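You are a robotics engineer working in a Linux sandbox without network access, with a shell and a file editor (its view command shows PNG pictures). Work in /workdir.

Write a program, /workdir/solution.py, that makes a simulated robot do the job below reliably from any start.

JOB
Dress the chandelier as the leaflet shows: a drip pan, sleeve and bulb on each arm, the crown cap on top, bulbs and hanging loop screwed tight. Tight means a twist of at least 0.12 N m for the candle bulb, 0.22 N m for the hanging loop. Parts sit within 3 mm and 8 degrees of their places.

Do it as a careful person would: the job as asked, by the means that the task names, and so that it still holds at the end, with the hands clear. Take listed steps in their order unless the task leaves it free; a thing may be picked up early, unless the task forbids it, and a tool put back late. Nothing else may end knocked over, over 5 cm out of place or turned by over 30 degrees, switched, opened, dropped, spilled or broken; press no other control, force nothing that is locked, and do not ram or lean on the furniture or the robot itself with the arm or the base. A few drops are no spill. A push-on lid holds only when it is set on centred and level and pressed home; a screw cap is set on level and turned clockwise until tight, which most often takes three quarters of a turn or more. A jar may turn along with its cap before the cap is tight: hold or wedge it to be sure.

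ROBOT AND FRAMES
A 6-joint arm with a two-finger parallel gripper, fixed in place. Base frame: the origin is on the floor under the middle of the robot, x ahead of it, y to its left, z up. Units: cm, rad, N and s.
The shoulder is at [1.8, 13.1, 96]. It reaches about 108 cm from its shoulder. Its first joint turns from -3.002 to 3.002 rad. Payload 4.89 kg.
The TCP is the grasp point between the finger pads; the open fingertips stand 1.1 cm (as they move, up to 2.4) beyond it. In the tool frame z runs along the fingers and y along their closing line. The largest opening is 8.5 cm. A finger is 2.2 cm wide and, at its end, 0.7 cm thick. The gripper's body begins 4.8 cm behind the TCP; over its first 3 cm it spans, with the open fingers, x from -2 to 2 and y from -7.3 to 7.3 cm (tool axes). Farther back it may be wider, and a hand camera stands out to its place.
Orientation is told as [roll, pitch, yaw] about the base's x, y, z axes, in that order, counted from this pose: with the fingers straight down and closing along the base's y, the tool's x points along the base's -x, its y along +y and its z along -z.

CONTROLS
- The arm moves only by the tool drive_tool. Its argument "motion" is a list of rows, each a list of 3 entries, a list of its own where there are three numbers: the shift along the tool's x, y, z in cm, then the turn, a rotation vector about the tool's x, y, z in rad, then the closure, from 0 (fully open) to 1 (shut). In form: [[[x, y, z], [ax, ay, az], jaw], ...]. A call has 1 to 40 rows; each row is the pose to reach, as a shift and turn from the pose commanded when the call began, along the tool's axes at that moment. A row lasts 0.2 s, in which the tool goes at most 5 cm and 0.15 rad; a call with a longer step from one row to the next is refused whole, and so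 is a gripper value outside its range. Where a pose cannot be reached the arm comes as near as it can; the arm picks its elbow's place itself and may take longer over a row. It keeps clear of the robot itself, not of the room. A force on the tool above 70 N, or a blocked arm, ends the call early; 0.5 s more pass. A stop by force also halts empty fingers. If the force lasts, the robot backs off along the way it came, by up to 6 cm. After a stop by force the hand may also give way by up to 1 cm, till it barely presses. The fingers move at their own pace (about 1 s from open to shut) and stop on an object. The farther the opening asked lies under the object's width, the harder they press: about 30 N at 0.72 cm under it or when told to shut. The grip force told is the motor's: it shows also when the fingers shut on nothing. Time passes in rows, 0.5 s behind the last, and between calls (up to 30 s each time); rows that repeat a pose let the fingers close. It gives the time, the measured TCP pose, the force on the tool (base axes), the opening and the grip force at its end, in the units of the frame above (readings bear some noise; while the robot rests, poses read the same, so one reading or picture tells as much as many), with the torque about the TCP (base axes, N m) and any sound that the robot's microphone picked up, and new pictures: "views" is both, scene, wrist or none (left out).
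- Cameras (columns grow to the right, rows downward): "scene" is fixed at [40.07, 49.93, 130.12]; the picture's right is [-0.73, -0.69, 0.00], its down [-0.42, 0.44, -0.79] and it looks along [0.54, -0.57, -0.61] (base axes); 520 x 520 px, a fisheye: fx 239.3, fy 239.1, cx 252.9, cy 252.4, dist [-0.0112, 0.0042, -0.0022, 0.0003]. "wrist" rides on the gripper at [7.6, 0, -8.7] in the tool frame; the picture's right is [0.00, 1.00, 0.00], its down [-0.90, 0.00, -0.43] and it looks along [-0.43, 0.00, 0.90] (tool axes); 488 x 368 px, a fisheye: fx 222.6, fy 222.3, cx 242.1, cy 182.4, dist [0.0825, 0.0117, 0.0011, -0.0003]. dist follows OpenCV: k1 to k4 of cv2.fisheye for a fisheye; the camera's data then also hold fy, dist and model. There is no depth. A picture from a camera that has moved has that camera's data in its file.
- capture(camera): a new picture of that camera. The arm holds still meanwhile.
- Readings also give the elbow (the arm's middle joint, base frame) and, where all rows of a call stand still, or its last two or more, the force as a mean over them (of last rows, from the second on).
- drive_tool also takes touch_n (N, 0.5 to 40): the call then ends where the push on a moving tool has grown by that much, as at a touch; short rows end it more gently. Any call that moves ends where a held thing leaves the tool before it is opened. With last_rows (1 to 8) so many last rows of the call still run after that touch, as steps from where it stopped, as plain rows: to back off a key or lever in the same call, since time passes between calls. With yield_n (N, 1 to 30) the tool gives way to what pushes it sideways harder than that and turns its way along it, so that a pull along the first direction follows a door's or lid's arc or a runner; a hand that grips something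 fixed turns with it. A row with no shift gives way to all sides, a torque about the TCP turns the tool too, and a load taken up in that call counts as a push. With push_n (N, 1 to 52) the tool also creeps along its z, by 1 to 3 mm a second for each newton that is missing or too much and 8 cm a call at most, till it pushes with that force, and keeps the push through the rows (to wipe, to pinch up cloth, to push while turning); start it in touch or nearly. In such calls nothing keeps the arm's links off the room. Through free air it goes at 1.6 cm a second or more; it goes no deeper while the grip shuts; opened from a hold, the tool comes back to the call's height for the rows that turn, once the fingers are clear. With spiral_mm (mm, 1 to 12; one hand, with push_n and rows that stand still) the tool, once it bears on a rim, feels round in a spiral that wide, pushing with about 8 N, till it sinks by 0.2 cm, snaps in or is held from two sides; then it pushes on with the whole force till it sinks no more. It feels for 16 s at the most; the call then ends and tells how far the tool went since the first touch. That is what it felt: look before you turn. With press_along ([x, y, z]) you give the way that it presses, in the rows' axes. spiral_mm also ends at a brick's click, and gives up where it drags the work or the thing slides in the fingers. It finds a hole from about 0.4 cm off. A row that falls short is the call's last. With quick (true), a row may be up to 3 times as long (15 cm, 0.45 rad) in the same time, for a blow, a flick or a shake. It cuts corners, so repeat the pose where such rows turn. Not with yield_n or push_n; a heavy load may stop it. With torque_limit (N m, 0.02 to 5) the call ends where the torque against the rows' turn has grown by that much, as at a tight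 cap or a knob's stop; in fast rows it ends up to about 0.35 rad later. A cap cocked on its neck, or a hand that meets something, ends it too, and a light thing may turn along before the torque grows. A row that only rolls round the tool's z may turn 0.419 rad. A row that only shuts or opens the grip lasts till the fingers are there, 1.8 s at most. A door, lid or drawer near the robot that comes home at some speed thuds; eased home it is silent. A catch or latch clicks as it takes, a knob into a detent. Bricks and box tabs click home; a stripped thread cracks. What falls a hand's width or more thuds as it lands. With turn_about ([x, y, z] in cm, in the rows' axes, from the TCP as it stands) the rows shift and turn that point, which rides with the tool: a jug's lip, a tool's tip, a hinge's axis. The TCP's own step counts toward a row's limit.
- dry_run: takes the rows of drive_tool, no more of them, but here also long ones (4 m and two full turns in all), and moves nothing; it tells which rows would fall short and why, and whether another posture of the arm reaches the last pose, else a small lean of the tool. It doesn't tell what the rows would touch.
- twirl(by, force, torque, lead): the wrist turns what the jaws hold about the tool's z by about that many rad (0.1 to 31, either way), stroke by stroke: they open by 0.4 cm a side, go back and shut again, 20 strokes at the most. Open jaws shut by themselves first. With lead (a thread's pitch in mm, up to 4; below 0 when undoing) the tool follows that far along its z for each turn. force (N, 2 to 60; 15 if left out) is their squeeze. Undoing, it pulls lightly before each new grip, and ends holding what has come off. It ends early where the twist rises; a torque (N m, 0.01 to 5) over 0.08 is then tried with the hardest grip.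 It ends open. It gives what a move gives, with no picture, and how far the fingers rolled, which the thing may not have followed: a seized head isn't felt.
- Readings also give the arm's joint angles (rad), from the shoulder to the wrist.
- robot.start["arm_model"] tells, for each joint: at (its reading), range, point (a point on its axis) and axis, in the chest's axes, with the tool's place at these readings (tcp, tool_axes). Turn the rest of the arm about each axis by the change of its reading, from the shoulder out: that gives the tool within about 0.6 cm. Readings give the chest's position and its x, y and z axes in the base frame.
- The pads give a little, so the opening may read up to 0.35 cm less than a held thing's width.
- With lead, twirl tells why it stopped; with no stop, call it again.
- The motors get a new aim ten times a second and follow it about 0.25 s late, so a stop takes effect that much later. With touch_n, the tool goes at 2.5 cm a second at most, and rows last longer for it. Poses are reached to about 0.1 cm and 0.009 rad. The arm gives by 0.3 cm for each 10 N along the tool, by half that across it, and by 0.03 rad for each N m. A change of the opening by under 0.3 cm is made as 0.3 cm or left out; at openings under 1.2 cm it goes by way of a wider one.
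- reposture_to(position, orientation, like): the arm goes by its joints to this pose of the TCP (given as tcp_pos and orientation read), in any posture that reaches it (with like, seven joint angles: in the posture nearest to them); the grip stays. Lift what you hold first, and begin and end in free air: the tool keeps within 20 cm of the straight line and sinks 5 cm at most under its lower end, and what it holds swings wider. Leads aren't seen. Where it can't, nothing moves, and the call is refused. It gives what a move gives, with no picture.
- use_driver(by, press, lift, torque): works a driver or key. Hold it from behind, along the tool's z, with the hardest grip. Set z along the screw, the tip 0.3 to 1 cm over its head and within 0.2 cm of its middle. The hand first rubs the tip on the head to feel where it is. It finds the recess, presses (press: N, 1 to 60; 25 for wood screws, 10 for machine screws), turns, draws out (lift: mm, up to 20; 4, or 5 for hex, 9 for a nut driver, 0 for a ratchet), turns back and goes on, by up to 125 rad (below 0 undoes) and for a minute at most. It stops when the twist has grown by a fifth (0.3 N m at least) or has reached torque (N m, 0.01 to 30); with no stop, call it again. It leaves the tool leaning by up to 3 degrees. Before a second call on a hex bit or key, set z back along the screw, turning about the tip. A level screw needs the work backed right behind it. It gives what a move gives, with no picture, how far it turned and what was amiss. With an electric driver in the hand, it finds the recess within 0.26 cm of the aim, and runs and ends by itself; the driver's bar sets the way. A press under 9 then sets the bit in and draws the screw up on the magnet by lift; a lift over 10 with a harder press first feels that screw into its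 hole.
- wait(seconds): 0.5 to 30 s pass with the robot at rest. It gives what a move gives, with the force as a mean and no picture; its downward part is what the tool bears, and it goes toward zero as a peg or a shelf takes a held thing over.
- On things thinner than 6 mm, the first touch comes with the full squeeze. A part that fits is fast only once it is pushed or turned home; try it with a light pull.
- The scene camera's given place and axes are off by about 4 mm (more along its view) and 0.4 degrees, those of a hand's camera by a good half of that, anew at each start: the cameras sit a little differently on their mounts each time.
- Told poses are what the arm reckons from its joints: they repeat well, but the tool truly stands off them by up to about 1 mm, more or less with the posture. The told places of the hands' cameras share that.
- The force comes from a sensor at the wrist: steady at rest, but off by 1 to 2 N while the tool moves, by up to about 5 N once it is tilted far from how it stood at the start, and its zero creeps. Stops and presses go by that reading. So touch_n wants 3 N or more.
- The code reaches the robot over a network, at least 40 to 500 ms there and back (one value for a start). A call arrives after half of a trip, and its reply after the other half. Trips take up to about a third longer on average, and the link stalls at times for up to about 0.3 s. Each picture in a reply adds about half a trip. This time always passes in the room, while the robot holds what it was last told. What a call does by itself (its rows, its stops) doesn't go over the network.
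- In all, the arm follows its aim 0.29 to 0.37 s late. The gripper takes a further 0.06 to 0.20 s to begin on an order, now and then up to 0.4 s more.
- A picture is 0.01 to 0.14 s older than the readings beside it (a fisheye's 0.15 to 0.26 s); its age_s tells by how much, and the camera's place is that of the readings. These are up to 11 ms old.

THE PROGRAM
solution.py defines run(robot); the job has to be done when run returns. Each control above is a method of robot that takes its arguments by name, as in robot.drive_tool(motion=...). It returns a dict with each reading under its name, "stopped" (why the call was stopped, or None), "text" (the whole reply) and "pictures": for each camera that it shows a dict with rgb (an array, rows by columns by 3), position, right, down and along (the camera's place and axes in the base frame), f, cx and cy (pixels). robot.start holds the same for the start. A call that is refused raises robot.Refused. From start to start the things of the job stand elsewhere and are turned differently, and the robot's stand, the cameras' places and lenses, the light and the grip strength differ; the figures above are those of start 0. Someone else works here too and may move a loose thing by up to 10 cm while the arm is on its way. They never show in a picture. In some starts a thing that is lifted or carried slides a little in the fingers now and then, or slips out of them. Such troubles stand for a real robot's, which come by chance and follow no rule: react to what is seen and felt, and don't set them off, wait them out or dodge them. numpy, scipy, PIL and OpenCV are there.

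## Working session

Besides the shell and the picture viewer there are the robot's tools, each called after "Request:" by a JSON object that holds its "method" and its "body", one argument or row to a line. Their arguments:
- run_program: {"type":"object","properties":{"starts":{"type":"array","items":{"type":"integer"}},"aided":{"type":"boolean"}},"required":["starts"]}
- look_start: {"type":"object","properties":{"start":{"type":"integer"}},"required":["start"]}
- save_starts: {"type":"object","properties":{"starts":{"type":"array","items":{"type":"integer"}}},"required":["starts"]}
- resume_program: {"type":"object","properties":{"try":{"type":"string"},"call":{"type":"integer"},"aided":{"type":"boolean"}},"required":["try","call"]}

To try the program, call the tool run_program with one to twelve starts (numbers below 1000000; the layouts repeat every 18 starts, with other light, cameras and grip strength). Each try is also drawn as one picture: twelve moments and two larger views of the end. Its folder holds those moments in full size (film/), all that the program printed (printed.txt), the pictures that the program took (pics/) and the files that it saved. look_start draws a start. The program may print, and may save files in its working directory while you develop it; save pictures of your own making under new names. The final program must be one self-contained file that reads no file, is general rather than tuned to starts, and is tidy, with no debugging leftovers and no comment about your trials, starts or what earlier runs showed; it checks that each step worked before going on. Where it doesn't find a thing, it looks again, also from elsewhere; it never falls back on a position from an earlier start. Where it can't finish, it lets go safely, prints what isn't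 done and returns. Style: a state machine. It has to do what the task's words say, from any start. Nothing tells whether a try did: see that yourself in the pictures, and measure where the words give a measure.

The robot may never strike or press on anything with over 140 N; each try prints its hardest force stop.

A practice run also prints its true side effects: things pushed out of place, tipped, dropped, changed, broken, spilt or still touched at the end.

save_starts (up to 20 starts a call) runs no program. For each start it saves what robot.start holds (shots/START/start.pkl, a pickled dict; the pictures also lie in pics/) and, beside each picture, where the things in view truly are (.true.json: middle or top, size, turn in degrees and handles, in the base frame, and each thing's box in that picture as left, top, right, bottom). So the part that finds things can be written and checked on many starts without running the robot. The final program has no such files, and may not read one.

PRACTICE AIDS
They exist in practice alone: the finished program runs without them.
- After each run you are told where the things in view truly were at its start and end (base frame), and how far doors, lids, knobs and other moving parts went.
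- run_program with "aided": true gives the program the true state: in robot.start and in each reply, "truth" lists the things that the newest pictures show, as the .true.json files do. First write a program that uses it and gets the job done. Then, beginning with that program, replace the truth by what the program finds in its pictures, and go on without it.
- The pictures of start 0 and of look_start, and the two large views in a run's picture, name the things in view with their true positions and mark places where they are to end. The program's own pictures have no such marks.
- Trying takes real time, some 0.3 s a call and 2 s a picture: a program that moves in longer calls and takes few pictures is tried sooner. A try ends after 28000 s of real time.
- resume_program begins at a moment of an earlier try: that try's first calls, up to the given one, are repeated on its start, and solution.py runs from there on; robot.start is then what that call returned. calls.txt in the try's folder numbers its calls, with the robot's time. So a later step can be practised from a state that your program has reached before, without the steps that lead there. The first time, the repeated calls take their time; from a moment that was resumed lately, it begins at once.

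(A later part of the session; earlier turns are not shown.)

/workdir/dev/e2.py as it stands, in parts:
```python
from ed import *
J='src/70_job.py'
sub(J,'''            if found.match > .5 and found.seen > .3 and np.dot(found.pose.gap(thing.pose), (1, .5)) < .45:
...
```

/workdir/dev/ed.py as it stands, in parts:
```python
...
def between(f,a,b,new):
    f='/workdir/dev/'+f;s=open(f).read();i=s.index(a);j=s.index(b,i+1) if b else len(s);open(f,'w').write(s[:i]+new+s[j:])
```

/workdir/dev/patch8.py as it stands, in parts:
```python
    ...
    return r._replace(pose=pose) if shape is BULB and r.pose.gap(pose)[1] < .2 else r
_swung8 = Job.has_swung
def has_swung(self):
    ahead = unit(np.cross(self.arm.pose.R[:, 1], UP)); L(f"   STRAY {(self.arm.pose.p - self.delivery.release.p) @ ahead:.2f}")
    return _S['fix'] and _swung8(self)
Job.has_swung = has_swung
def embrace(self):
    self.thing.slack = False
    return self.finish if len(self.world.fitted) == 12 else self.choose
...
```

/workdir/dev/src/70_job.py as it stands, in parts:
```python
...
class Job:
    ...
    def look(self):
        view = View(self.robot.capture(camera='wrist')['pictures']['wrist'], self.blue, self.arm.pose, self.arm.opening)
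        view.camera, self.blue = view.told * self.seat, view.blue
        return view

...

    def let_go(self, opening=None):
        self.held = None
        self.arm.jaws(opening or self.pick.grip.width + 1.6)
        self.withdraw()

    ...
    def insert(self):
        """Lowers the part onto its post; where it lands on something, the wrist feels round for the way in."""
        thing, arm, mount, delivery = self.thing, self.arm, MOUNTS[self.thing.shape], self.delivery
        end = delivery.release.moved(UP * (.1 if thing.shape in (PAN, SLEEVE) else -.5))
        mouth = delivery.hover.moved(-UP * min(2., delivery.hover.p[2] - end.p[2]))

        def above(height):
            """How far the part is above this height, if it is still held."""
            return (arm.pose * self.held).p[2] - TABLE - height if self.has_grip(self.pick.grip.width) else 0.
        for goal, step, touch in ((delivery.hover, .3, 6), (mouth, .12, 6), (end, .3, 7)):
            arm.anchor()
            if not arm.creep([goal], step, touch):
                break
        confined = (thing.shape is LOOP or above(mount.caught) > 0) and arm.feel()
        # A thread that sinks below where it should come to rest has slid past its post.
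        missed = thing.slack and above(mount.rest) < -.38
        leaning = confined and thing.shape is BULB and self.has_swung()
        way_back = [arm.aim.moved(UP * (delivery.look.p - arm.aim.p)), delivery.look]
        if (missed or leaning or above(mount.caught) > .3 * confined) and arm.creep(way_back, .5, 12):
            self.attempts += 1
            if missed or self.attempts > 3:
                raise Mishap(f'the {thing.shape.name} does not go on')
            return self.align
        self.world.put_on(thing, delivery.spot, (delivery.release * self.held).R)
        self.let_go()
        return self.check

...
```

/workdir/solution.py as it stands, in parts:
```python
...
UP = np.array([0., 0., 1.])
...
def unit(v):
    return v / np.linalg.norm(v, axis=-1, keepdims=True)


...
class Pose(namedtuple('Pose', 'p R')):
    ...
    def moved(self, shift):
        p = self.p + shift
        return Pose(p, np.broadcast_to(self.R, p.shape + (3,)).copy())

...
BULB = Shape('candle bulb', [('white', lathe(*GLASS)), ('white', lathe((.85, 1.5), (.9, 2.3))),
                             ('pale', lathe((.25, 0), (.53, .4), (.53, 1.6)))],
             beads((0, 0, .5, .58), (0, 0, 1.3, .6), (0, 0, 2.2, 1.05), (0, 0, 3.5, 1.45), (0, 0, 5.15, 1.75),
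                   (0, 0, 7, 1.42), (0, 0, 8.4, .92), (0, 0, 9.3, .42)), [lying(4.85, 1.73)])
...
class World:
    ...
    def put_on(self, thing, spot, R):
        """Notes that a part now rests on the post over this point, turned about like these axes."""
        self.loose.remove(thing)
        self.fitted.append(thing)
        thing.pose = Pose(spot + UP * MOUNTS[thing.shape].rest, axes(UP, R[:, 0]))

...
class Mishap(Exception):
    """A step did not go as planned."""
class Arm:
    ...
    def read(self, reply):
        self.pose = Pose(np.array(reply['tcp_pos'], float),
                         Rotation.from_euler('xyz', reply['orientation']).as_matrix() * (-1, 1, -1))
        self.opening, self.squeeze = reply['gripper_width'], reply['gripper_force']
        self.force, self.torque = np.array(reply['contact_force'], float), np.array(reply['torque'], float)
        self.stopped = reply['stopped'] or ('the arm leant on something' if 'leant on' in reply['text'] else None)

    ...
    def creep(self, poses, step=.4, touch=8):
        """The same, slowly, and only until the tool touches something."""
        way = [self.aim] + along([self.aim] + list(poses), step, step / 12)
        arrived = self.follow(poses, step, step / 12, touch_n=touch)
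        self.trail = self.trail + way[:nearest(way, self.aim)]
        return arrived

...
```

```bash
cd /workdir/dev; cp -r src src_052; cat > /tmp/e.py <<'E'
from ed import *
between('src/70_job.py','    def has_swung(self):','    def let_go(self','')
between('src/70_job.py',"        # A thread that sinks below","        self.world.put_on(thing, delivery.spot",'''        # A thread that has swung between the pads slides past its post, or leads the hand astray in finding it.
        stray = abs((arm.pose.p - delivery.release.p) @ unit(np.cross(arm.pose.R[:, 1], UP)))
        askew = thing.slack and above(mount.rest) < -.38 or confined and thing.shape is BULB and stray > .25
        way_back = [arm.aim.moved(UP * (delivery.look.p - arm.aim.p)), delivery.look]
        if (askew or above(mount.caught) > .3 * confined) and arm.creep(way_back, .5, 12):
            self.attempts += 1
            if askew or thing.shape is BULB or self.attempts > 3:
                raise Mishap(f'the {thing.shape.name} does not go on from this grip')
            return self.align
''')
between('patch8.py','_swung8 = ','def embrace','')
E
PYTHONPATH=. python3 /tmp/e.py; sed -n '/def insert/,/return self.check/p' src/70_job.py; ./build.sh; python3 lint.py; cp ../solution.py solution_053.py; md5sum solution_053.py; ./build.sh 8; cat patch8.py >> ../solution.py; python3 -c "compile(open('../solution.py').read(),'s','exec')"; cat patch8.py
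```

```text
    def insert(self):
        """Lowers the part onto its post; where it lands on something, the wrist feels round for the way in."""
        thing, arm, mount, delivery = self.thing, self.arm, MOUNTS[self.thing.shape], self.delivery
        end = delivery.release.moved(UP * (.1 if thing.shape in (PAN, SLEEVE) else -.5))
        mouth = delivery.hover.moved(-UP * min(2., delivery.hover.p[2] - end.p[2]))

        def above(height):
            """How far the part is above this height, if it is still held."""
            return (arm.pose * self.held).p[2] - TABLE - height if self.has_grip(self.pick.grip.width) else 0.
        for goal, step, touch in ((delivery.hover, .3, 6), (mouth, .12, 6), (end, .3, 7)):
            arm.anchor()
            if not arm.creep([goal], step, touch):
                break
        confined = (thing.shape is LOOP or above(mount.caught) > 0) and arm.feel()
        # A thread that has swung between the pads slides past its post, or leads the hand astray in finding it.
        stray = abs((arm.pose.p - delivery.release.p) @ unit(np.cross(arm.pose.R[:, 1], UP)))
        askew = thing.slack and above(mount.rest) < -.38 or confined and thing.shape is BULB and stray > .25
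        way_back = [arm.aim.moved(UP * (delivery.look.p - arm.aim.p)), delivery.look]
        if (askew or above(mount.caught) > .3 * confined) and arm.creep(way_back, .5, 12):
            self.attempts += 1
            if askew or thing.shape is BULB or self.attempts > 3:
                raise Mishap(f'the {thing.shape.name} does not go on from this grip')
            return self.align
        self.world.put_on(thing, delivery.spot, (delivery.release * self.held).R)
        self.let_go()
        return self.check
1870 lines
undefined set()
long []
635cecd6b4bfcdaf9877d4a457d4706a  solution_053.py
1941 lines

# fault injection: each bulb is believed swung; pictures do not correct it; no screwing
_carry8 = Job.carry
def carry(self):
    k = len(self.world.fitted) - 8
    if self.thing.shape is BULB and not self.aside and k not in _S.setdefault('inj', {}):
        rng = np.random.default_rng(int(self.home.p[0] * 100) + k)
        a = rng.uniform(5, 9) * rng.choice([-1, 1]); fix = True; _S['inj'][k] = a; _S['fix'] = fix
        c = (self.held * self.pick.grip.frame).p
        self.held = self.held.turned(turn(np.array([0, np.radians(a), 0])), c)
        L(f'   INJECT {a:.1f} fix {fix} pitch {self.pick.pitch:.0f}')
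    return _carry8(self)
carry.__name__ = 'carry'; Job.carry = carry
_fit8 = fit_in_hand
def fit_in_hand(shape, pose, view, margin):
    r = _fit8(shape, pose, view, margin)
    return r._replace(pose=pose) if shape is BULB and r.pose.gap(pose)[1] < .2 else r
def embrace(self):
    self.thing.slack = False
    return self.finish if len(self.world.fitted) == 12 else self.choose
Job.embrace = embrace
```

Request:
{"method": "run_program", "body": {
  "starts": [1,2,3,5,7,10,13,15],
  "aided": true
}}

```text
start 1: the program ran to its end; ended at 975 s after 314 calls; force stops 0; side effects: none; picture: runs/053_start1/film.png
truly, at the start (base frame, cm): drip pan middle [89.8, -12.5, 74.8], turned -174.0 degrees; candle sleeve middle [88.2, -4.1, 77.5], turned -40.0 degrees; drip pan middle [63.7, -14.8, 74.8], turned -127.0 degrees; candle sleeve middle [64.4, -0.5, 77.5], turned -115.0 degrees; drip pan middle [78.8, 1.1, 74.8], turned -28.0 degrees; candle sleeve middle [66.3, -22.7, 77.5], turned -162.0 degrees; drip pan middle [39.2, -58.2, 74.8], turned 102.0 degrees; candle sleeve middle [50.2, -18.1, 77.5], turned 10.0 degrees; crown cap middle [58.9, -70.2, 74.7], turned -17.0 degrees; candle bulb middle [52.8, -24.8, 75.7], turned 120.0 degrees; candle bulb middle [66.2, -43.4, 75.7], turned -1.0 degrees; candle bulb middle [43.8, -66.3, 75.7], turned -160.0 degrees; candle bulb middle [23.0, -45.2, 75.7], turned 162.0 degrees; hanging loop middle [49.5, -40.1, 75.0], turned 146.0 degrees
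truly, at the end (base frame, cm): drip pan middle [61.1, -18.9, 83.6], turned -175.0 degrees; candle sleeve middle [75.1, -32.9, 86.7], turned 158.0 degrees; drip pan middle [61.1, -46.9, 83.6], turned 45.0 degrees; candle sleeve middle [61.1, -46.8, 86.7], turned 92.0 degrees; drip pan middle [47.1, -32.9, 83.6], turned -33.0 degrees; candle sleeve middle [61.1, -18.9, 86.7], turned 18.0 degrees; drip pan middle [75.1, -32.8, 83.6], turned 101.0 degrees; candle sleeve middle [47.2, -32.9, 86.7], turned 178.0 degrees; crown cap middle [58.9, -70.2, 74.7], turned -17.0 degrees; candle bulb middle [47.2, -32.9, 94.4], turned -118.0 degrees; candle bulb middle [75.2, -32.9, 94.4], turned -92.0 degrees; candle bulb middle [61.2, -18.9, 94.4], turned 62.0 degrees; candle bulb middle [61.2, -46.9, 94.4], turned 160.0 degrees; hanging loop middle [49.5, -40.1, 75.0], turned 146.0 degrees
carry: there is no way with the candle bulb
Not done: a crown cap is not on.
Not done: a hanging loop is not on.

start 2: the program ran to its end; ended at 1457 s after 411 calls; force stops 0; side effects: none; picture: runs/053_start2/film.png
truly, at the start (base frame, cm): drip pan middle [79.5, 15.4, 74.8], turned -10.0 degrees; candle sleeve middle [69.4, -5.3, 77.5], turned -115.0 degrees; drip pan middle [71.9, -14.0, 74.8], turned -77.0 degrees; candle sleeve middle [85.1, -19.7, 77.5], turned 162.0 degrees; drip pan middle [95.8, 4.2, 74.8], turned -98.0 degrees; candle sleeve middle [93.3, 12.1, 77.5], turned 30.0 degrees; drip pan middle [23.0, -33.8, 74.8], turned 136.0 degrees; candle sleeve middle [58.3, -7.3, 77.5], turned -37.0 degrees; crown cap middle [36.0, -44.2, 74.7], turned 5.0 degrees; candle bulb middle [57.6, -32.0, 75.7], turned -32.0 degrees; candle bulb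 middle [75.0, -27.6, 75.7], turned 37.0 degrees; candle bulb middle [28.5, -40.1, 75.7], turned -86.0 degrees; candle bulb middle [66.7, -29.2, 75.7], turned 144.0 degrees; hanging loop middle [52.8, -57.5, 75.0], turned -22.0 degrees
truly, at the end (base frame, cm): drip pan middle [47.2, -18.7, 83.6], turned -11.0 degrees; candle sleeve middle [47.2, -18.8, 86.7], turned 54.0 degrees; drip pan middle [61.2, -4.7, 83.6], turned -66.0 degrees; candle sleeve middle [75.2, -18.7, 86.7], turned -30.0 degrees; drip pan middle [61.1, -32.8, 83.6], turned -93.0 degrees; candle sleeve middle [61.1, -4.8, 86.7], turned -165.0 degrees; drip pan middle [75.1, -18.8, 83.6], turned 127.0 degrees; candle sleeve middle [61.1, -32.7, 86.7], turned 133.0 degrees; crown cap middle [36.0, -44.2, 74.7], turned 5.0 degrees; candle bulb middle [75.2, -18.7, 94.4], turned -58.0 degrees; candle bulb middle [61.2, -32.7, 94.4], turned -11.0 degrees; candle bulb middle [47.2, -18.7, 94.4], turned 89.0 degrees; candle bulb middle [61.2, -4.7, 94.4], turned 46.0 degrees; hanging loop middle [52.8, -57.5, 75.0], turned -22.0 degrees
insert: the candle bulb does not go on from this grip
insert: the candle bulb does not go on from this grip
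insert: the candle bulb does not go on from this grip
Not done: a crown cap is not on.
Not done: a hanging loop is not on.

start 3: the program ran to its end; ended at 1051 s after 326 calls; force stops 0; side effects: none; picture: runs/053_start3/film.png
truly, at the start (base frame, cm): drip pan middle [71.4, 65.3, 74.8], turned 129.0 degrees; candle sleeve middle [57.0, 38.5, 75.1], turned 131.0 degrees; drip pan middle [82.0, 53.6, 74.8], turned -129.0 degrees; candle sleeve middle [51.7, 42.0, 77.5], turned 160.0 degrees; drip pan middle [61.0, 58.5, 74.8], turned -149.0 degrees; candle sleeve middle [55.0, 68.0, 77.5], turned 79.0 degrees; drip pan middle [60.9, -16.8, 74.8], turned 18.0 degrees; candle sleeve middle [81.6, 43.5, 78.7], turned 172.0 degrees; crown cap middle [68.8, 16.2, 74.7], turned -115.0 degrees; candle bulb middle [80.2, 23.0, 75.7], turned -53.0 degrees; candle bulb middle [89.4, 21.2, 75.7], turned -177.0 degrees; candle bulb middle [60.9, -6.0, 75.7], turned 50.0 degrees; candle bulb middle [55.3, 10.1, 75.7], turned -26.0 degrees; hanging loop middle [90.7, 6.1, 75.0], turned 157.0 degrees
truly, at the end (base frame, cm): drip pan middle [81.4, 15.1, 83.6], turned 125.0 degrees; candle sleeve middle [61.6, 15.1, 86.7], turned 103.0 degrees; drip pan middle [61.6, 15.1, 83.6], turned -98.0 degrees; candle sleeve middle [61.6, 34.9, 86.7], turned -27.0 degrees; drip pan middle [61.7, 34.9, 83.6], turned -154.0 degrees; candle sleeve middle [81.5, 34.9, 86.7], turned -107.0 degrees; drip pan middle [81.4, 34.9, 83.6], turned 20.0 degrees; candle sleeve middle [81.4, 15.0, 86.7], turned -17.0 degrees; crown cap middle [68.8, 16.2, 74.7], turned -115.0 degrees; candle bulb middle [61.6, 15.1, 94.4], turned -78.0 degrees; candle bulb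 middle [61.6, 34.9, 94.4], turned 151.0 degrees; candle bulb middle [81.4, 15.1, 94.4], turned -149.0 degrees; candle bulb middle [81.4, 34.9, 94.4], turned -124.0 degrees; hanging loop middle [90.7, 6.1, 75.0], turned 157.0 degrees
insert: the candle bulb does not go on from this grip
Not done: a crown cap is not on.
Not done: a hanging loop is not on.

start 5: the program ran to its end; ended at 1475 s after 428 calls; force stops 0; side effects: none; picture: runs/053_start5/film.png
truly, at the start (base frame, cm): drip pan middle [34.1, 14.7, 74.8], turned 159.0 degrees; candle sleeve middle [70.5, 14.4, 77.5], turned -76.0 degrees; drip pan middle [45.6, 28.1, 74.8], turned -52.0 degrees; candle sleeve middle [73.6, 6.8, 75.1], turned -59.0 degrees; drip pan middle [48.6, -3.0, 74.8], turned 100.0 degrees; candle sleeve middle [60.1, -12.6, 77.5], turned -51.0 degrees; drip pan middle [61.2, -21.4, 74.8], turned 49.0 degrees; candle sleeve middle [63.7, 6.9, 77.5], turned 139.0 degrees; crown cap middle [82.3, 5.0, 74.7], turned 45.0 degrees; candle bulb middle [77.3, -8.7, 75.7], turned 111.0 degrees; candle bulb middle [96.9, -24.3, 75.7], turned -38.0 degrees; candle bulb middle [95.0, -36.3, 75.7], turned 154.0 degrees; candle bulb middle [61.2, 3.7, 75.7], turned 101.0 degrees; hanging loop middle [81.5, -28.6, 75.0], turned -15.0 degrees
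truly, at the end (base frame, cm): drip pan middle [68.3, 11.5, 83.6], turned 174.0 degrees; candle sleeve middle [68.2, -16.6, 86.7], turned 94.0 degrees; drip pan middle [82.2, -2.4, 83.6], turned -46.0 degrees; candle sleeve middle [54.3, -2.5, 86.7], turned 57.0 degrees; drip pan middle [54.2, -2.5, 83.6], turned 103.0 degrees; candle sleeve middle [68.3, 11.6, 86.7], turned 122.0 degrees; drip pan middle [68.2, -16.5, 83.6], turned 49.0 degrees; candle sleeve middle [82.2, -2.5, 86.7], turned -22.0 degrees; crown cap middle [42.5, 39.5, 74.7], turned -95.0 degrees; candle bulb middle [54.2, -2.5, 94.4], turned -179.0 degrees; candle bulb middle [68.2, 11.5, 94.4], turned 97.0 degrees; candle bulb middle [68.2, -16.5, 94.4], turned -111.0 degrees; candle bulb middle [82.2, -2.5, 94.4], turned -178.0 degrees; hanging loop middle [81.5, -28.6, 75.0], turned -15.0 degrees
approach: the fingers touched something on the way to the candle bulb
insert: the candle bulb does not go on from this grip
insert: the candle bulb does not go on from this grip
insert: the candle bulb does not go on from this grip
Not done: a crown cap is not on.
Not done: a hanging loop is not on.

start 7: the program ran to its end; ended at 1091 s after 359 calls; force stops 0; side effects: none; picture: runs/053_start7/film.png
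truly, at the start (base frame, cm): drip pan middle [85.1, -2.3, 74.8], turned -46.0 degrees; candle sleeve middle [74.1, -11.2, 77.5], turned 57.0 degrees; drip pan middle [67.4, -25.8, 74.8], turned 57.0 degrees; candle sleeve middle [46.2, -34.3, 77.5], turned -63.0 degrees; drip pan middle [91.4, -25.4, 74.8], turned 118.0 degrees; candle sleeve middle [60.8, -54.5, 77.5], turned -146.0 degrees; drip pan middle [68.3, -72.5, 74.8], turned 129.0 degrees; candle sleeve middle [75.7, -56.2, 77.5], turned 65.0 degrees; crown cap middle [71.6, -60.1, 74.7], turned -45.0 degrees; candle bulb middle [32.5, -67.0, 75.7], turned 176.0 degrees; candle bulb middle [26.1, -63.0, 75.7], turned -168.0 degrees; candle bulb middle [75.0, -48.3, 75.7], turned 9.0 degrees; candle bulb middle [82.2, -49.8, 75.7], turned 12.0 degrees; hanging loop middle [45.9, -81.5, 75.0], turned -162.0 degrees
truly, at the end (base frame, cm): drip pan middle [64.7, -29.5, 83.6], turned -46.0 degrees; candle sleeve middle [64.7, -29.5, 86.7], turned -138.0 degrees; drip pan middle [50.7, -43.5, 83.6], turned -104.0 degrees; candle sleeve middle [50.7, -43.5, 86.7], turned 128.0 degrees; drip pan middle [64.7, -57.5, 83.6], turned 129.0 degrees; candle sleeve middle [64.6, -57.5, 86.7], turned -143.0 degrees; drip pan middle [78.7, -43.5, 83.6], turned 132.0 degrees; candle sleeve middle [78.8, -43.5, 86.7], turned -127.0 degrees; crown cap middle [40.6, -70.5, 74.7], turned -45.0 degrees; candle bulb middle [64.7, -29.5, 94.4], turned 94.0 degrees; candle bulb middle [78.7, -43.5, 94.4], turned 102.0 degrees; candle bulb middle [50.7, -43.5, 94.4], turned -61.0 degrees; candle bulb middle [64.7, -57.5, 94.4], turned 38.0 degrees; hanging loop middle [45.9, -81.5, 75.0], turned -162.0 degrees
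approach: the drip pan is no longer where it was
insert: the candle bulb does not go on from this grip
Not done: a crown cap is not on.
Not done: a hanging loop is not on.

start 10: the program ran to its end; ended at 1019 s after 324 calls; force stops 0; side effects: none; picture: runs/053_start10/film.png
truly, at the start (base frame, cm): drip pan middle [49.1, -9.9, 74.8], turned 44.0 degrees; candle sleeve middle [71.1, -8.4, 77.5], turned 159.0 degrees; drip pan middle [69.5, 1.0, 74.8], turned 41.0 degrees; candle sleeve middle [52.2, -17.0, 75.1], turned -84.0 degrees; drip pan middle [74.4, -15.7, 74.8], turned -92.0 degrees; candle sleeve middle [63.4, -6.6, 75.1], turned -44.0 degrees; drip pan middle [12.2, -50.6, 74.8], turned -149.0 degrees; candle sleeve middle [59.8, -1.1, 77.5], turned -158.0 degrees; crown cap middle [51.2, -69.0, 74.7], turned -55.0 degrees; candle bulb middle [30.8, -27.0, 75.7], turned -167.0 degrees; candle bulb middle [38.3, -22.0, 75.7], turned -122.0 degrees; candle bulb middle [27.7, -72.0, 75.7], turned 138.0 degrees; candle bulb middle [22.7, -67.3, 75.7], turned -140.0 degrees; hanging loop middle [44.1, -48.9, 75.0], turned -82.0 degrees
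truly, at the end (base frame, cm): drip pan middle [36.5, -36.3, 83.6], turned 44.0 degrees; candle sleeve middle [64.5, -36.4, 86.7], turned -31.0 degrees; drip pan middle [50.6, -50.4, 83.6], turned 44.0 degrees; candle sleeve middle [50.5, -50.4, 86.7], turned 18.0 degrees; drip pan middle [50.5, -22.5, 83.6], turned -100.0 degrees; candle sleeve middle [50.5, -22.4, 86.7], turned -78.0 degrees; drip pan middle [64.5, -36.4, 83.6], turned -142.0 degrees; candle sleeve middle [36.5, -36.3, 86.7], turned 42.0 degrees; crown cap middle [51.2, -69.0, 74.7], turned -55.0 degrees; candle bulb middle [64.6, -36.4, 94.4], turned 113.0 degrees; candle bulb middle [36.6, -36.4, 94.4], turned -164.0 degrees; candle bulb middle [50.6, -22.4, 94.4], turned 82.0 degrees; candle bulb middle [50.6, -50.4, 94.4], turned 41.0 degrees; hanging loop middle [44.1, -48.9, 75.0], turned -82.0 degrees
insert: the candle bulb does not go on from this grip
insert: the candle bulb does not go on from this grip
Not done: a crown cap is not on.
Not done: a hanging loop is not on.

start 13: the program ran to its end; ended at 1247 s after 402 calls; force stops 0; side effects: none; picture: runs/053_start13/film.png
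truly, at the start (base frame, cm): drip pan middle [61.4, 44.5, 74.8], turned 41.0 degrees; candle sleeve middle [64.9, 22.2, 77.5], turned -18.0 degrees; drip pan middle [82.8, 41.3, 74.8], turned 151.0 degrees; candle sleeve middle [81.9, 11.6, 77.5], turned -167.0 degrees; drip pan middle [75.1, 49.9, 74.8], turned 95.0 degrees; candle sleeve middle [58.6, 33.8, 77.5], turned 71.0 degrees; drip pan middle [80.6, -39.5, 74.8], turned 158.0 degrees; candle sleeve middle [66.7, 13.8, 77.5], turned -77.0 degrees; crown cap middle [79.8, -13.8, 74.7], turned 124.0 degrees; candle bulb middle [63.3, -11.4, 75.7], turned 120.0 degrees; candle bulb middle [69.3, -41.1, 75.7], turned -156.0 degrees; candle bulb middle [98.0, -35.8, 75.7], turned 128.0 degrees; candle bulb middle [64.7, 0.1, 75.7], turned 157.0 degrees; hanging loop middle [90.6, -5.5, 75.0], turned 50.0 degrees
truly, at the end (base frame, cm): drip pan middle [66.6, 9.9, 83.6], turned 38.0 degrees; candle sleeve middle [66.6, 10.0, 86.7], turned 152.0 degrees; drip pan middle [66.6, -9.8, 83.6], turned 149.0 degrees; candle sleeve middle [66.6, -9.9, 86.7], turned 4.0 degrees; drip pan middle [86.4, -9.9, 83.6], turned 95.0 degrees; candle sleeve middle [86.4, 10.0, 86.7], turned -120.0 degrees; drip pan middle [86.4, 9.9, 83.6], turned 178.0 degrees; candle sleeve middle [86.4, -9.9, 86.7], turned 94.0 degrees; crown cap middle [79.8, -13.8, 74.7], turned 124.0 degrees; candle bulb middle [86.4, -9.9, 94.4], turned 57.0 degrees; candle bulb middle [66.6, -9.9, 94.4], turned -78.0 degrees; candle bulb middle [86.4, 9.9, 94.4], turned -59.0 degrees; candle bulb middle [66.6, 9.9, 94.4], turned 131.0 degrees; hanging loop middle [69.7, 32.8, 75.0], turned 106.0 degrees
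approach: the drip pan is no longer where it was
insert: the candle bulb does not go on from this grip
insert: the candle bulb does not go on from this grip
Not done: a crown cap is not on.
Not done: a hanging loop is not on.

start 15: the program ran to its end; ended at 1195 s after 347 calls; force stops 0; side effects: ch bulb3 on the floor; picture: runs/053_start15/film.png
truly, at the start (base frame, cm): drip pan middle [39.2, 2.4, 74.8], turned -153.0 degrees; candle sleeve middle [42.1, -21.7, 77.5], turned -25.0 degrees; drip pan middle [52.1, -4.9, 74.8], turned -134.0 degrees; candle sleeve middle [60.6, -9.1, 77.5], turned 151.0 degrees; drip pan middle [40.3, -9.3, 74.8], turned 155.0 degrees; candle sleeve middle [49.9, -32.5, 77.5], turned -26.0 degrees; drip pan middle [59.6, -63.5, 74.8], turned 67.0 degrees; candle sleeve middle [61.0, -30.1, 78.7], turned 163.0 degrees; crown cap middle [50.4, -64.7, 74.7], turned 150.0 degrees; candle bulb middle [67.4, -50.4, 75.7], turned -132.0 degrees; candle bulb middle [74.0, -50.2, 75.7], turned 148.0 degrees; candle bulb middle [43.7, -77.9, 75.7], turned -29.0 degrees; candle bulb middle [41.0, -57.7, 75.7], turned -87.0 degrees; hanging loop middle [48.2, -56.4, 75.0], turned -111.0 degrees
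truly, at the end (base frame, cm): drip pan middle [46.6, -60.0, 83.6], turned -115.0 degrees; candle sleeve middle [46.6, -40.1, 86.7], turned 153.0 degrees; drip pan middle [66.4, -40.1, 83.6], turned -136.0 degrees; candle sleeve middle [66.5, -40.0, 86.7], turned -36.0 degrees; drip pan middle [46.6, -40.0, 83.6], turned 155.0 degrees; candle sleeve middle [46.6, -59.8, 86.7], turned 158.0 degrees; drip pan middle [66.4, -59.9, 83.6], turned 70.0 degrees; candle sleeve middle [66.4, -59.9, 86.7], turned -168.0 degrees; crown cap middle [50.4, -64.7, 74.7], turned 150.0 degrees; candle bulb middle [66.4, -40.1, 94.4], turned 92.0 degrees; candle bulb middle [46.6, -40.1, 94.4], turned 144.0 degrees; candle bulb middle [43.7, -77.9, 75.7], turned -29.0 degrees; candle bulb middle [-51.9, -1.1, 1.7], turned 133.0 degrees; hanging loop middle [67.6, -16.9, 75.0], turned -174.0 degrees
insert: the candle bulb does not go on from this grip
insert: the candle bulb does not go on from this grip
insert: the candle bulb does not go on from this grip
carry: there is no way with the candle bulb
carry: there is no way with the candle bulb
carry: there is no way with the candle bulb
carry: there is no way with the candle bulb
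carry: there is no way with the candle bulb
Not done: a candle bulb is not on.
Not done: a candle bulb is not on.
Not done: a crown cap is not on.
Not done: a hanging loop is not on.
```

```bash
cd /workdir/dev; cp solution_050.py ../solution.py; n=$(grep -n "no way with" ../runs/053_start15/log.txt | head -1 | cut -d: -f1); sed -n "$((n-45)),\$p" ../runs/053_start15/log.txt | cut -c1-250
```

```text
   #313 n30 [ 47.56 -42.19  98.76] e [ 0.12 -0.    0.19] [-3  0 -2] F [-0.1  0.5  1.4] T [ 0.07  0.05 -0.02] w 3.4 16.9 
== align call 313 clock 1050.0 candle bulb fitted 9 
   hand pic68 candle bulb match 0.76 seen 0.54 at [ 48.02 -43.27  97.91] moved [ 0.1   0.03 -0.03] [ 0.3 -0.5 -0. ] T[48.0, -43.3, 98.0] 143.0 1 d=[-0.02 -0.03  0.09]
   #315 n4 [ 46.26 -38.94  96.96] e [-0.04  0.07 -0.01] [-4  1 -2] F [-0.3  0.2  1.3] T [0.08 0.   0.03] w 3.4 17.9 
== insert call 315 clock 1052.4 candle bulb fitted 9 
   #316 n3 touch_ [ 46.25 -39.02  96.37] e [-0.05 -0.01 -0.  ] [-4  1 -2] F [-0.4  0.4  2.3] T [0.18 0.03 0.04] w 3.4 18.4 
   #317 n15 touch_ [ 46.21 -38.95  95.26] e [-0.09  0.06  0.54] [3 3 8] F [-1.1 -0.3  2.5] T [ 0.11 -0.04  0.12] w 3.4 17.9 row 13: the force on the tool changed by as much a
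   #318 n3 [ 46.3  -38.95  95.24] e [ 0.02  0.06 -0.03] [ 5 -5  8] F [-0.9  0.1  1.2] T [ 0.06 -0.07  0.11] w 5.05 0.1 
   #319 n12 touch_ [ 44.91 -35.4   98.48] e [-0.05  0.    0.01] [ 5 -5  8] F [-0.7  0.3  1.3] T [ 0.06 -0.03  0.05] w 5.05 0.0 
== check call 319 clock 1062.0 candle bulb fitted 10 
   post pic69 candle bulb match 0.67 seen 1.00 at [ 46.63 -39.97  94.42] moved [-0.03  0.    0.02] [-0.1  0.3  0. ] T[46.6, -40.1, 94.4] 144.0 0 d=[-0.03 -0.13 -0.02]
== choose call 320 clock 1062.0 candle bulb fitted 10 
== approach call 320 clock 1062.0 candle bulb fitted 10 
   pick aside=False cost 3.0 h 5.15 w 3.45 pitch 34 open 4.2 at [ 40.94 -57.56  75.73]
   #321 n3 [ 44.91 -35.41  98.48] e [-0.05 -0.01  0.01] [ 5 -5  8] F [-0.7  0.3  1.5] T [ 0.08 -0.03  0.05] w 4.16 0.0 
   #322 n11 [ 44.93 -35.44 105.44] e [ 0.02 -0.03 -0.04] [0 0 0] F [0.4 0.9 1. ] T [-0.04  0.07 -0.08] w 4.16 0.1 
   #323 n39 [ 46.05 -48.26  96.58] e [-0.02  0.   -0.05] [ 0  0 -4] F [ 0.2 -0.5 -0.5] T [0.08 0.03 0.  ] w 4.16 0.1 
   #324 n39 [ 40.58 -53.85  93.11] e [-0.03  0.01 -0.04] [ 2  1 -4] F [ 0.  -1.1 -1.9] T [0.37 0.   0.02] w 4.16 0.0 
   #325 n31 [ 35.46 -55.76  95.53] e [ 0.04 -0.   -0.04] [3 2 1] F [-0.3 -1.1 -1.9] T [ 0.44 -0.13 -0.01] w 4.16 0.0 
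   #326 n27 [ 39.11 -62.76  81.5 ] e [-0.05  0.07 -0.07] [3 2 1] F [-1.2 -1.6 -1.8] T [ 0.48 -0.2  -0.09] w 4.16 0.0 
   near pic70 candle bulb match 0.90 seen 1.00 at [ 41.11 -57.59  75.73] moved [ 0.17 -0.01  0.  ] [-0.  -0.  -0.1] T[41.0, -57.7, 75.7] -87.0 90 d=[-0.11 -0.11 -0.03]
   #328 n39 touch_ [ 40.58 -60.92  78.46] e [ 0.01 -0.07  0.07] [ 3  2 -5] F [-1.  -2.1 -2.4] T [ 0.56 -0.19 -0.07] w 4.16 0.1 
   #329 n20 touch_ [ 40.83 -59.45  77.1 ] e [-0.05 -0.04  0.04] [ 0  0 -4] F [-0.3 -1.8 -3. ] T [ 0.6  -0.13 -0.01] w 4.16 0.1 
   cpu 4
== grip call 329 clock 1116.9 candle bulb fitted 10 
   near pic71 candle bulb match 0.88 seen 0.80 at [ 41.11 -57.58  75.73] moved [-0.02  0.02  0.  ] [-0.  -0.   0.2] T[41.0, -57.7, 75.7] -87.0 90 d=[-0.11 -0.12 -0.03]
   #331 n2 touch_ [ 40.91 -59.34  77.07] e [0.02 0.05 0.01] [ 0 -1  1] F [-0.5 -1.8 -2.4] T [ 0.53 -0.13 -0.02] w 4.16 0.0 
   #332 n3 [ 40.91 -59.34  77.07] e [0.02 0.05 0.01] [ 0 -1  1] F [-0.7 -1.6 -2.5] T [ 0.55 -0.15 -0.05] w 3.43 18.0 
   #333 n15 touch_ [ 37.71 -60.48  81.78] e [ 0.03 -0.02 -0.03] [ 2 -1  5] F [-0.8 -1.8 -1.6] T [ 0.4  -0.14 -0.06] w 3.43 17.5 
   INJECT -7.2 fix True pitch 34
== carry call 333 clock 1124.2 candle bulb fitted 10 
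   #334 n39 [ 44.48 -66.1  107.44] e [ 0.07  0.08 -0.01] [ 2  4 -4] F [ 0.5 -0.9 -1.7] T [0.25 0.09 0.  ] w 3.43 17.1 
   #335 n27 [ 46.9  -62.02 131.68] e [0.13 0.08 0.02] [ 1  2 -6] F [ 0.4 -0.3 -0.4] T [ 0.02  0.06 -0.02] w 3.43 18.1 
   #336 n27 [ 46.81 -62.1   99.65] e [ 0.04 -0.   -0.01] [ 1  2 -6] F [ 0.3 -0.6 -0.3] T [ 0.08  0.03 -0.02] w 3.43 18.0 
== align call 336 clock 1145.3 candle bulb fitted 10 
   hand pic72 candle bulb match 0.72 seen 0.57 at [ 46.9  -63.21  97.73] moved [ 0.04  0.13 -0.01] [ 0.8 -0.1 -0. ] T[46.9, -63.3, 97.8] 77.0 7 d=[-0.   -0.09  0.07]
   #338 n4 [ 46.59 -58.58  98.02] e [ 0.01  0.04 -0.04] [1 2 0] F [ 0.1 -0.4 -0.1] T [ 0.06  0.   -0.01] w 3.43 17.6 
== insert call 338 clock 1147.8 candle bulb fitted 10 
   #339 n3 touch_ [ 46.61 -58.68  97.55] e [ 0.03 -0.06  0.09] [1 2 0] F [ 0.1 -0.1 -0.1] T [0.02 0.02 0.01] w 3.43 17.3 
   #340 n16 touch_ [ 46.6  -58.62  96.96] e [ 0.02 -0.    1.15] [-3  0  1] F [ 0.5 -1.   1.1] T [ 0.02  0.06 -0.02] w 3.43 17.6 row 10: the force on the tool changed by as much a
   #341 n3 push_n spiral [ 46.72 -58.83  96.76] e [ 0.12 -0.17 -0.21] [-6 -3  0] F [-0.5  0.2  5.7] T [ 0.05  0.17 -0.06] w 3.43 17.2 
   #342 n14 touch_ [ 46.87 -62.11  99.27] e [ 0.1  -0.01 -0.39] [-4 -3  4] F [ 0.1 -0.4 -0.4] T [ 0.04  0.02 -0.01] w 3.43 16.6 
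!! MISHAP insert Mishap('the candle bulb does not go on from this grip')
== recover call 342 clock 1172.7 candle bulb fitted 10 
== carry call 342 clock 1172.7 candle bulb fitted 10 
!! MISHAP carry Mishap('there is no way with the candle bulb')
== recover call 342 clock 1172.7 candle bulb fitted 10 
== carry call 342 clock 1172.7 candle bulb fitted 10 
!! MISHAP carry Mishap('there is no way with the candle bulb')
== recover call 342 clock 1172.7 candle bulb fitted 10 
== carry call 342 clock 1172.7 candle bulb fitted 10 
!! MISHAP carry Mishap('there is no way with the candle bulb')
== recover call 342 clock 1172.7 candle bulb fitted 10 
== carry call 342 clock 1172.7 candle bulb fitted 10 
!! MISHAP carry Mishap('there is no way with the candle bulb')
== recover call 342 clock 1172.7 candle bulb fitted 10 
== carry call 342 clock 1172.7 candle bulb fitted 10 
!! MISHAP carry Mishap('there is no way with the candle bulb')
== finish call 342 clock 1172.7 candle bulb fitted 10 
   #343 n26 touch_ [ 46.86 -62.1   89.62] e [ 0.09 -0.    2.46] [-3 -2  3] F [ 0.1 -0.1 -0.5] T [0.   0.03 0.  ] w 3.43 17.5 row 22: the force on the tool changed by as much a
   #344 n3 [ 46.86 -62.11  89.67] e [ 0.09 -0.01  0.06] [-3 -3  4] F [ 0.2  0.  -0.3] T [0.   0.03 0.  ] w 5.05 0.0 
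   #345 n13 touch_ [ 46.64 -59.83  94.17] e [0.01 0.03 0.09] [-3 -3  4] F [ 0.7 -0.4  0.3] T [ 0.07  0.1  -0.04] w 5.05 0.1 
   #346 n39 [ 45.53 -36.51 118.07] e [ 0.06 -0.15  0.08] [1 3 4] F [ 1.  -1.5 -1.4] T [0.26 0.15 0.  ] w 5.05 0.0 
   #347 n4 [ 44.72 -33.95 119.86] e [ 0.03 -0.11  0.11] [ 2 -2 -2] F [ 0.2 -1.7 -1.9] T [ 0.29  0.02 -0.01] w 5.05 0.1 
```

```bash
cd /workdir/dev; n=$(grep -n "no way with" ../runs/053_start1/log.txt | head -1 | cut -d: -f1); sed -n "$((n-18)),$((n+14))p" ../runs/053_start1/log.txt | cut -c1-250; echo; echo ------; n=$(grep -n "fingers touched" ../runs/053_start5/log.txt | head -1 | cut -d: -f1); sed -n "$((n-16)),$((n+3))p" ../runs/053_start5/log.txt | cut -c1-250; grep -l "no way with" ../runs/*/printed.txt; cat rec.py; cat patch.py
```

```text
== check call 253 clock 764.9 candle bulb fitted 10 
   post pic60 candle bulb match 0.68 seen 1.00 at [ 61.27 -18.91  94.48] moved [0.01 0.07 0.08] [0.3 0.3 0. ] T[61.2, -18.9, 94.4] 62.0 0 d=[-0.07  0.01 -0.08]
== choose call 254 clock 764.9 candle bulb fitted 10 
== approach call 254 clock 764.9 candle bulb fitted 10 
   pick aside=False cost 2.9 h 5.15 w 3.45 pitch 90 open 5.2 at [ 52.78 -24.9   75.73]
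   #255 n31 [ 47.13 -10.63 118.67] e [-0.07 -0.01 -0.04] [0 0 0] F [-0.7 -0.1  1.7] T [ 0.06 -0.27  0.08] w 5.05 0.2 
   #256 n39 [ 49.69 -16.61 101.4 ] e [-0.   -0.03 -0.  ] [-5 -3 -1] F [0.1 2.1 1. ] T [-0.33 -0.12  0.21] w 5.05 0.0 
   #257 n38 [ 53.04 -24.76  92.9 ] e [-0.02 -0.02 -0.03] [-2  3 -1] F [0.9 1.3 1. ] T [-0.19  0.1   0.02] w 5.05 0.0 
   #258 n3 [ 53.05 -24.77  92.89] e [-0.01 -0.03 -0.04] [-2  3 -1] F [0.8 1.4 1. ] T [-0.19  0.09  0.03] w 5.36 0.1 
   near pic61 candle bulb match 0.85 seen 1.00 at [ 52.87 -24.89  75.73] moved [0.07 0.01 0.  ] [-0.  0. -0.] T[52.8, -24.8, 75.7] 120.0 90 d=[-0.07  0.09 -0.03]
   #260 n39 touch_ [ 53.18 -24.78  77.69] e [ 0.05 -0.04 -0.04] [ 5 -8 -1] F [0.3 1.3 1.1] T [-0.17  0.05  0.04] w 5.36 0.1 
   #261 n4 touch_ [ 53.19 -24.75  76.91] e [ 0.06 -0.01 -0.02] [ 5 -8 -1] F [0.6 1.3 1.3] T [-0.17  0.08  0.01] w 5.36 0.0 
== grip call 261 clock 801.0 candle bulb fitted 10 
   near pic62 candle bulb match 0.75 seen 0.96 at [ 52.92 -24.84  75.73] moved [0.03 0.06 0.  ] [ 0.  -0.  -0.2] T[52.8, -24.8, 75.7] 120.0 90 d=[-0.12  0.04 -0.03]
   #263 n3 [ 53.18 -24.75  76.91] e [ 0.05 -0.01 -0.02] [ 5 -8 -1] F [0.7 1.2 1.5] T [-0.15  0.09  0.02] w 3.41 18.9 
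   #264 n31 touch_ [ 53.09 -24.78  91.51] e [-0.04 -0.04 -0.02] [ 5 -8 -1] F [0.9 1.4 0.1] T [-0.2   0.1   0.01] w 3.41 19.1 
   INJECT 6.2 fix True pitch 90
== carry call 264 clock 810.1 candle bulb fitted 10 
!! MISHAP carry Mishap('there is no way with the candle bulb')
== recover call 264 clock 810.1 candle bulb fitted 10 
== carry call 264 clock 810.1 candle bulb fitted 10 
   #265 n14 [ 53.15 -24.71 105.49] e [ 0.06  0.07 -0.02] [0 0 0] F [0.6 1.4 0.1] T [-0.19  0.1   0.01] w 3.41 19.0 
   #266 n39 [70.65 -0.15 97.82] e [-0.03  0.14 -0.17] [ 0  2 -1] F [0.4 1.3 0.5] T [-0.2   0.02  0.04] w 3.41 18.6 
   #267 n5 [71.67  3.16 96.75] e [-0.02  0.11 -0.17] [-1  5  1] F [0.3 1.2 0.5] T [-0.21  0.02  0.04] w 3.41 19.6 
   #268 n16 [79.61  3.54 82.75] e [-0.07  0.12 -0.17] [-4  0  1] F [0.4 1.  0.6] T [-0.17  0.02  0.04] w 3.41 18.7 
== set_down call 268 clock 828.1 candle bulb fitted 10 
   #269 n14 touch_ [79.6   3.45 77.72] e [-0.08  0.03 -0.2 ] [-4  0  1] F [0.8 1.7 0.6] T [-0.27  0.07  0.06] w 3.41 18.2 
   #270 n14 touch_ [79.61  3.46 76.98] e [-0.07  0.04  0.36] [-4  0  1] F [0.6 1.6 1.3] T [-0.23  0.02  0.05] w 3.41 19.1 row 12: the force on the tool changed by as much a
   #271 n3 [79.61  3.46 76.99] e [-0.07  0.04  0.  ] [-4  0  1] F [0.4 1.6 1. ] T [-0.23  0.02  0.06] w 5.12 0.2 
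   #272 n14 touch_ [80.19  3.16 82.45] e [-0.05  0.06  0.  ] [-4  0  1] F [0.  1.1 0.3] T [-0.17 -0.04  0.02] w 5.12 0.1 
   near pic63 candle bulb match 0.77 seen 1.00 at [79.5   3.17 75.75] moved [-0.25 -0.23  0.  ] [ 0.   0.  -0.2] T[79.5, 3.2, 75.7] -120.0 90 d=[-0.    0.03 -0.05]
== choose call 273 clock 839.9 candle bulb fitted 10 
== approach call 273 clock 839.9 candle bulb fitted 10 

------
   seat [ 0.29 -0.13 -0.19] [ 0.74 -0.35  0.29] chandelier [68.29 -2.36 74.  ] loose 14 pics 16 awkward [('candle bulb', array([61.11,  3.8 , 75.73])), ('crown cap', array([82.25,  5.09, 74.62]))]
   cpu 20
== choose call 33 clock 82.7  fitted 0 
== approach call 33 clock 82.7 candle bulb fitted 0 
   pick aside=True cost 1.7 h 0.3 w 1.3 pitch 80 open 2.4 at [61.11  3.8  75.73]
   #34 n3 [ 77.66 -11.74 109.4 ] e [ 0.01 -0.01  0.  ] [ 0 -1 -2] F [ 0.7  0.4 -1.2] T [-0.07  0.07 -0.01] w 2.41 0.0 
   #35 n12 [ 69.76 -10.46 116.38] e [-0.01 -0.01 -0.02] [0 0 0] F [ 0.6  0.9 -1.3] T [-0.14  0.06 -0.02] w 2.41 0.0 
   #36 n32 [58.03  3.26 99.01] e [-0.04 -0.01  0.02] [-1 -4  1] F [ 0.7  0.2 -1. ] T [-0.02  0.12  0.01] w 2.41 0.1 
   #37 n8 [57.98  3.27 92.01] e [-0.09 -0.    0.02] [0 0 2] F [ 0.7  0.2 -0.6] T [-0.03  0.12  0.  ] w 2.41 0.1 
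   near pic17 candle bulb match 0.83 seen 1.00 at [61.18  3.82 75.73] moved [0.05 0.04 0.  ] [-0.   0.  -0.3] T[61.2, 3.7, 75.7] 101.0 90 d=[ 0.02 -0.12 -0.03]
   #39 n39 touch_ [57.77  3.21 87.33] e [ 0.04 -0.03 -0.  ] [ 0 -1 -3] F [ 0.8  0.4 -0.9] T [-0.06  0.14  0.02] w 2.41 0.0 
   #40 n39 touch_ [57.29  3.13 82.55] e [-0.02 -0.03 -0.  ] [ 1 -1 -2] F [ 0.4 -0.5 -0.6] T [0.1  0.07 0.  ] w 2.41 0.0 
   #41 n39 touch_ [56.9   2.94 79.04] e [ 0.59 -0.05  1.08] [-8 25 -2] F [1.7 0.6 4.6] T [0.01 0.31 0.  ] w 2.18 9.2 row 35: the force on the tool changed by as much a
   #42 n39 touch_ [57.47  3.04 83.56] e [ 0.05 -0.14 -0.22] [  5 -15 -13] F [ 1.   0.6 -1.7] T [-0.06  0.18  0.01] w 2.41 0.0 
   #43 n39 touch_ [57.77  3.13 88.36] e [-0.06 -0.12 -0.2 ] [  5 -15 -13] F [ 2.   0.5 -0.6] T [-0.05  0.3   0.02] w 2.41 0.1 
   #44 n30 touch_ [57.89  3.13 91.86] e [-0.09 -0.14 -0.15] [  6 -14 -12] F [ 1.3  0.2 -1. ] T [-0.02  0.23  0.  ] w 2.41 0.0 
!! MISHAP approach Mishap('the fingers touched something on the way to the candle bulb')
== recover call 44 clock 173.0 candle bulb fitted 0 
== survey call 44 clock 173.0 candle bulb fitted 0 
   #45 n18 [ 57.12   0.03 109.03] e [0.1  0.03 0.03] [-2 -1  0] F [ 0.4  0.5 -1.5] T [-0.06  0.07  0.01] w 2.41 0.1 
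../runs/025_start24/printed.txt
../runs/025_start32/printed.txt
../runs/025_start33/printed.txt
../runs/030_start86/printed.txt
../runs/037_start119/printed.txt
../runs/051_start1/printed.txt
../runs/053_start1/printed.txt
../runs/053_start15/printed.txt
from lib import *
SH={s.name:s for s in (PAN,SLEEVE,BULB,CAP,LOOP,CHANDELIER,BLOCK,BOARD,LEAFLET,SOCKET,STUD,SLEEVED,CAPPED)}
_c={}
def rec(run):
    if run not in _c:_c[run]=pickle.load(open(f'/workdir/runs/{run}/rec.pkl','rb'))
    return _c[run]
def view(run,n):
    r=rec(run)[n-1];p=dict(r['pic']);p['rgb']=cv2.imdecode(p['rgb'],1)
    v=View(p,r['blue'],Pose(*r['tool']),r['w']);v.camera=v.told*Pose(*r['seat']);v.raw=p['rgb'];v.r=r;return v
def world_at(r):
    W=World();T=[Thing(SH[n],Pose(*p)) for n,p in r['things']]
    W.chandelier=T[0];W.furnishings=[t for t in T if t.shape in (BLOCK,BOARD,LEAFLET)]
    parts=[t for t in T if t.shape in ORDER];W.fitted=[t for t in parts if t.pose.p[2]>82];W.loose=[t for t in parts if t.pose.p[2]<=82]
    if 'table' in r and r['table']:W.table,W.half=Pose(*r['table'][0]),r['table'][1]
    return W
def shown(run,n,k=1.4,things=False):
    v=view(run,n);it=[(SH[s],Pose(*b),(0,0,255)) for s,a,b in v.r['fits']][:2]
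    if things:it+=[(SH[s],Pose(*p),(0,255,0)) for s,p in v.r['things']]
    return draw(v,it,k=k)
if __name__=='__main__':
    L=eval(sys.argv[1]);k=float(sys.argv[2]) if len(sys.argv)>2 else 1.
    mont([shown(r,n,k) for r,n in L],'m.png',2 if k>1.1 else 3,1,[f'{r[4:]} {n}' for r,n in L])


# ================= development only
import pickle, sys, time, traceback
np.set_printoptions(precision=2, suppress=True, linewidth=250)
_log = open('log.txt', 'w'); _rec = []; _S = dict(pic=0, call=0, state='', truth=None, clock=0, job=None)
def L(*a): print(*a, file=_log, flush=True)
class _Robot:
    def __init__(s, r): s.r, s.start, s.Refused = r, r.start, r.Refused
    def __getattr__(s, n):
        def f(**k):
            rep = getattr(s.r, n)(**k); _S['call'] += 1; _S['rep'] = rep
            if rep.get('truth'): _S['truth'] = rep['truth']
            if 'clock' in rep: _S['clock'] = rep['clock']
            if 'leant' in rep.get('text', ''): L('   LEANT', rep['text'][rep['text'].index('leant') - 14:][:70].replace(chr(10), ' '), rep['joint angles'])
            if rep.get('sound'): L('   SOUND', rep['sound'])
            if n == 'capture': _S['pic'] += 1; _S['picture'] = rep['pictures']['wrist']
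            return rep
        return f
def _truth(name, p):
    c = [t for t in _S['truth'] or [] if t['name'] == name]
    if not c: return ''
    t = min(c, key=lambda t: np.linalg.norm(t['centre'] - p)); return f"T{t['centre']} {t['yaw']} {t['tilt']} d={t['centre'] - p}"
_MID = {'drip pan': .8, 'candle sleeve': 3.55, 'candle bulb': 4.85, 'crown cap': .75, 'hanging loop': 3.}
_send = Arm.send
def send(self, poses, **k):
    ok = _send(self, poses, **k)
    L(f"   #{_S['call']} n{len(poses)}", *[a[:6] for a in k if a != 'press_along'], self.pose.p, 'e', self.pose.p - poses[-1].p, (1000 * turn_of(self.pose.R @ poses[-1].R.T)).round().astype(int), 'F', self.force, 'T', self.torque, 'w', self.opening, self.squeeze, (self.stopped or '').replace('stopped in ','')[:50])
    return ok
Arm.send = send
def _logged(name, function, get):
    def f(*a, **k):
        r = function(*a, **k); shape, pose = get(*a); m = UP * _MID.get(shape.name, 0)
        L(f"   {name} pic{_S['pic']} {shape.name} match {r.match:.2f} seen {r.seen:.2f} at", r.pose.apply(m), 'moved', r.pose.p - pose.p, np.degrees(turn_of(r.pose.R @ pose.R.T)).round(1), _truth(shape.name, r.pose.apply(m)))
        if _rec: _rec[-1]['fits'].append((shape.name, tuple(pose), tuple(r.pose)))
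        return r
    return f
fit_in_hand = _logged('hand', fit_in_hand, lambda s, p, *a: (s, p))
World.measure_nearby = _logged('near', World.measure_nearby, lambda w, t, *a: (t.shape, t.pose))
World.measure_on_post = _logged('post', World.measure_on_post, lambda w, t, *a: (t.shape, t.pose))
_look = Job.look
def look(self):
    v = _look(self); p = dict(_S['picture']); p['rgb'] = cv2.imencode('.png', p['rgb'])[1]
    _rec.append(dict(pic=p, state=_S['state'], tool=tuple(self.arm.pose), w=self.arm.opening, seat=tuple(self.seat), blue=v.blue, fits=[], truth=_S['truth'], call=_S['call'],
                     table=self.world.table and (tuple(self.world.table), self.world.half), held=self.held and tuple(self.held), things=[(t.shape.name, tuple(t.pose)) for t in self.world.things()]))
    return v
Job.look = look
def _wrap(n):
    state = getattr(Job, n)
    def step(self):
        _S['state'] = n; t = time.process_time()
        L(f"== {n} call {_S['call']} clock {_S['clock']}", self.thing.shape.name if self.thing else '', f'fitted {len(self.world.fitted)}', f'turns {self.turns:.2f} arc {len(self.arc.p)} tilt {np.degrees(np.arccos(min(1, -self.arc.R[0, 2, 2]))):.0f}' if n == 'stroke' else '')
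        if n == 'approach': p = self.pick; L(f'   pick aside={self.aside} cost {p.cost:.1f} h {p.grip.frame.p[2]} w {p.grip.width} pitch {p.pitch:.0f} open {p.opening:.1f} at', p.thing.middle)
        try: r = state(self)
        except Exception as e:
            L('!! MISHAP', n, repr(e)); _S['mis'] = _S.get('mis', 0) + 1
            if _S['mis'] >= PATIENCE: self.setbacks = 99
            raise
        if n == 'survey':
            L('   seat', self.seat.p, 1000 * turn_of(self.seat.R), 'chandelier', self.world.chandelier.pose.p, 'loose', len(self.world.loose), 'pics', _S['pic'], 'awkward', [(t.shape.name, t.middle) for t in self.awkward])
        if n == 'study': t_ = self.thing; L('   studied', t_.pose.apply(UP * _MID[t_.shape.name]), np.degrees(np.arccos(t_.pose.R[2, 2])).round(), _truth(t_.shape.name, t_.middle))
        if n == 'stroke' and not self.thing.slack: L(f'   TIGHT turns {self.turns:.2f}')
        if time.process_time() - t > 3: L(f'   cpu {time.process_time() - t:.0f}')
        return r
    step.__name__ = n; setattr(Job, n, step)
for _n in 'survey choose approach study grip tow carry set_down align insert check embrace stroke recover finish'.split(): _wrap(_n)
def run(robot):
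    try: Job(_Robot(robot)).run()
    except Exception: L(traceback.format_exc()); print(traceback.format_exc()[-600:])
    pickle.dump(_rec, open('rec.pkl', 'wb'))
```

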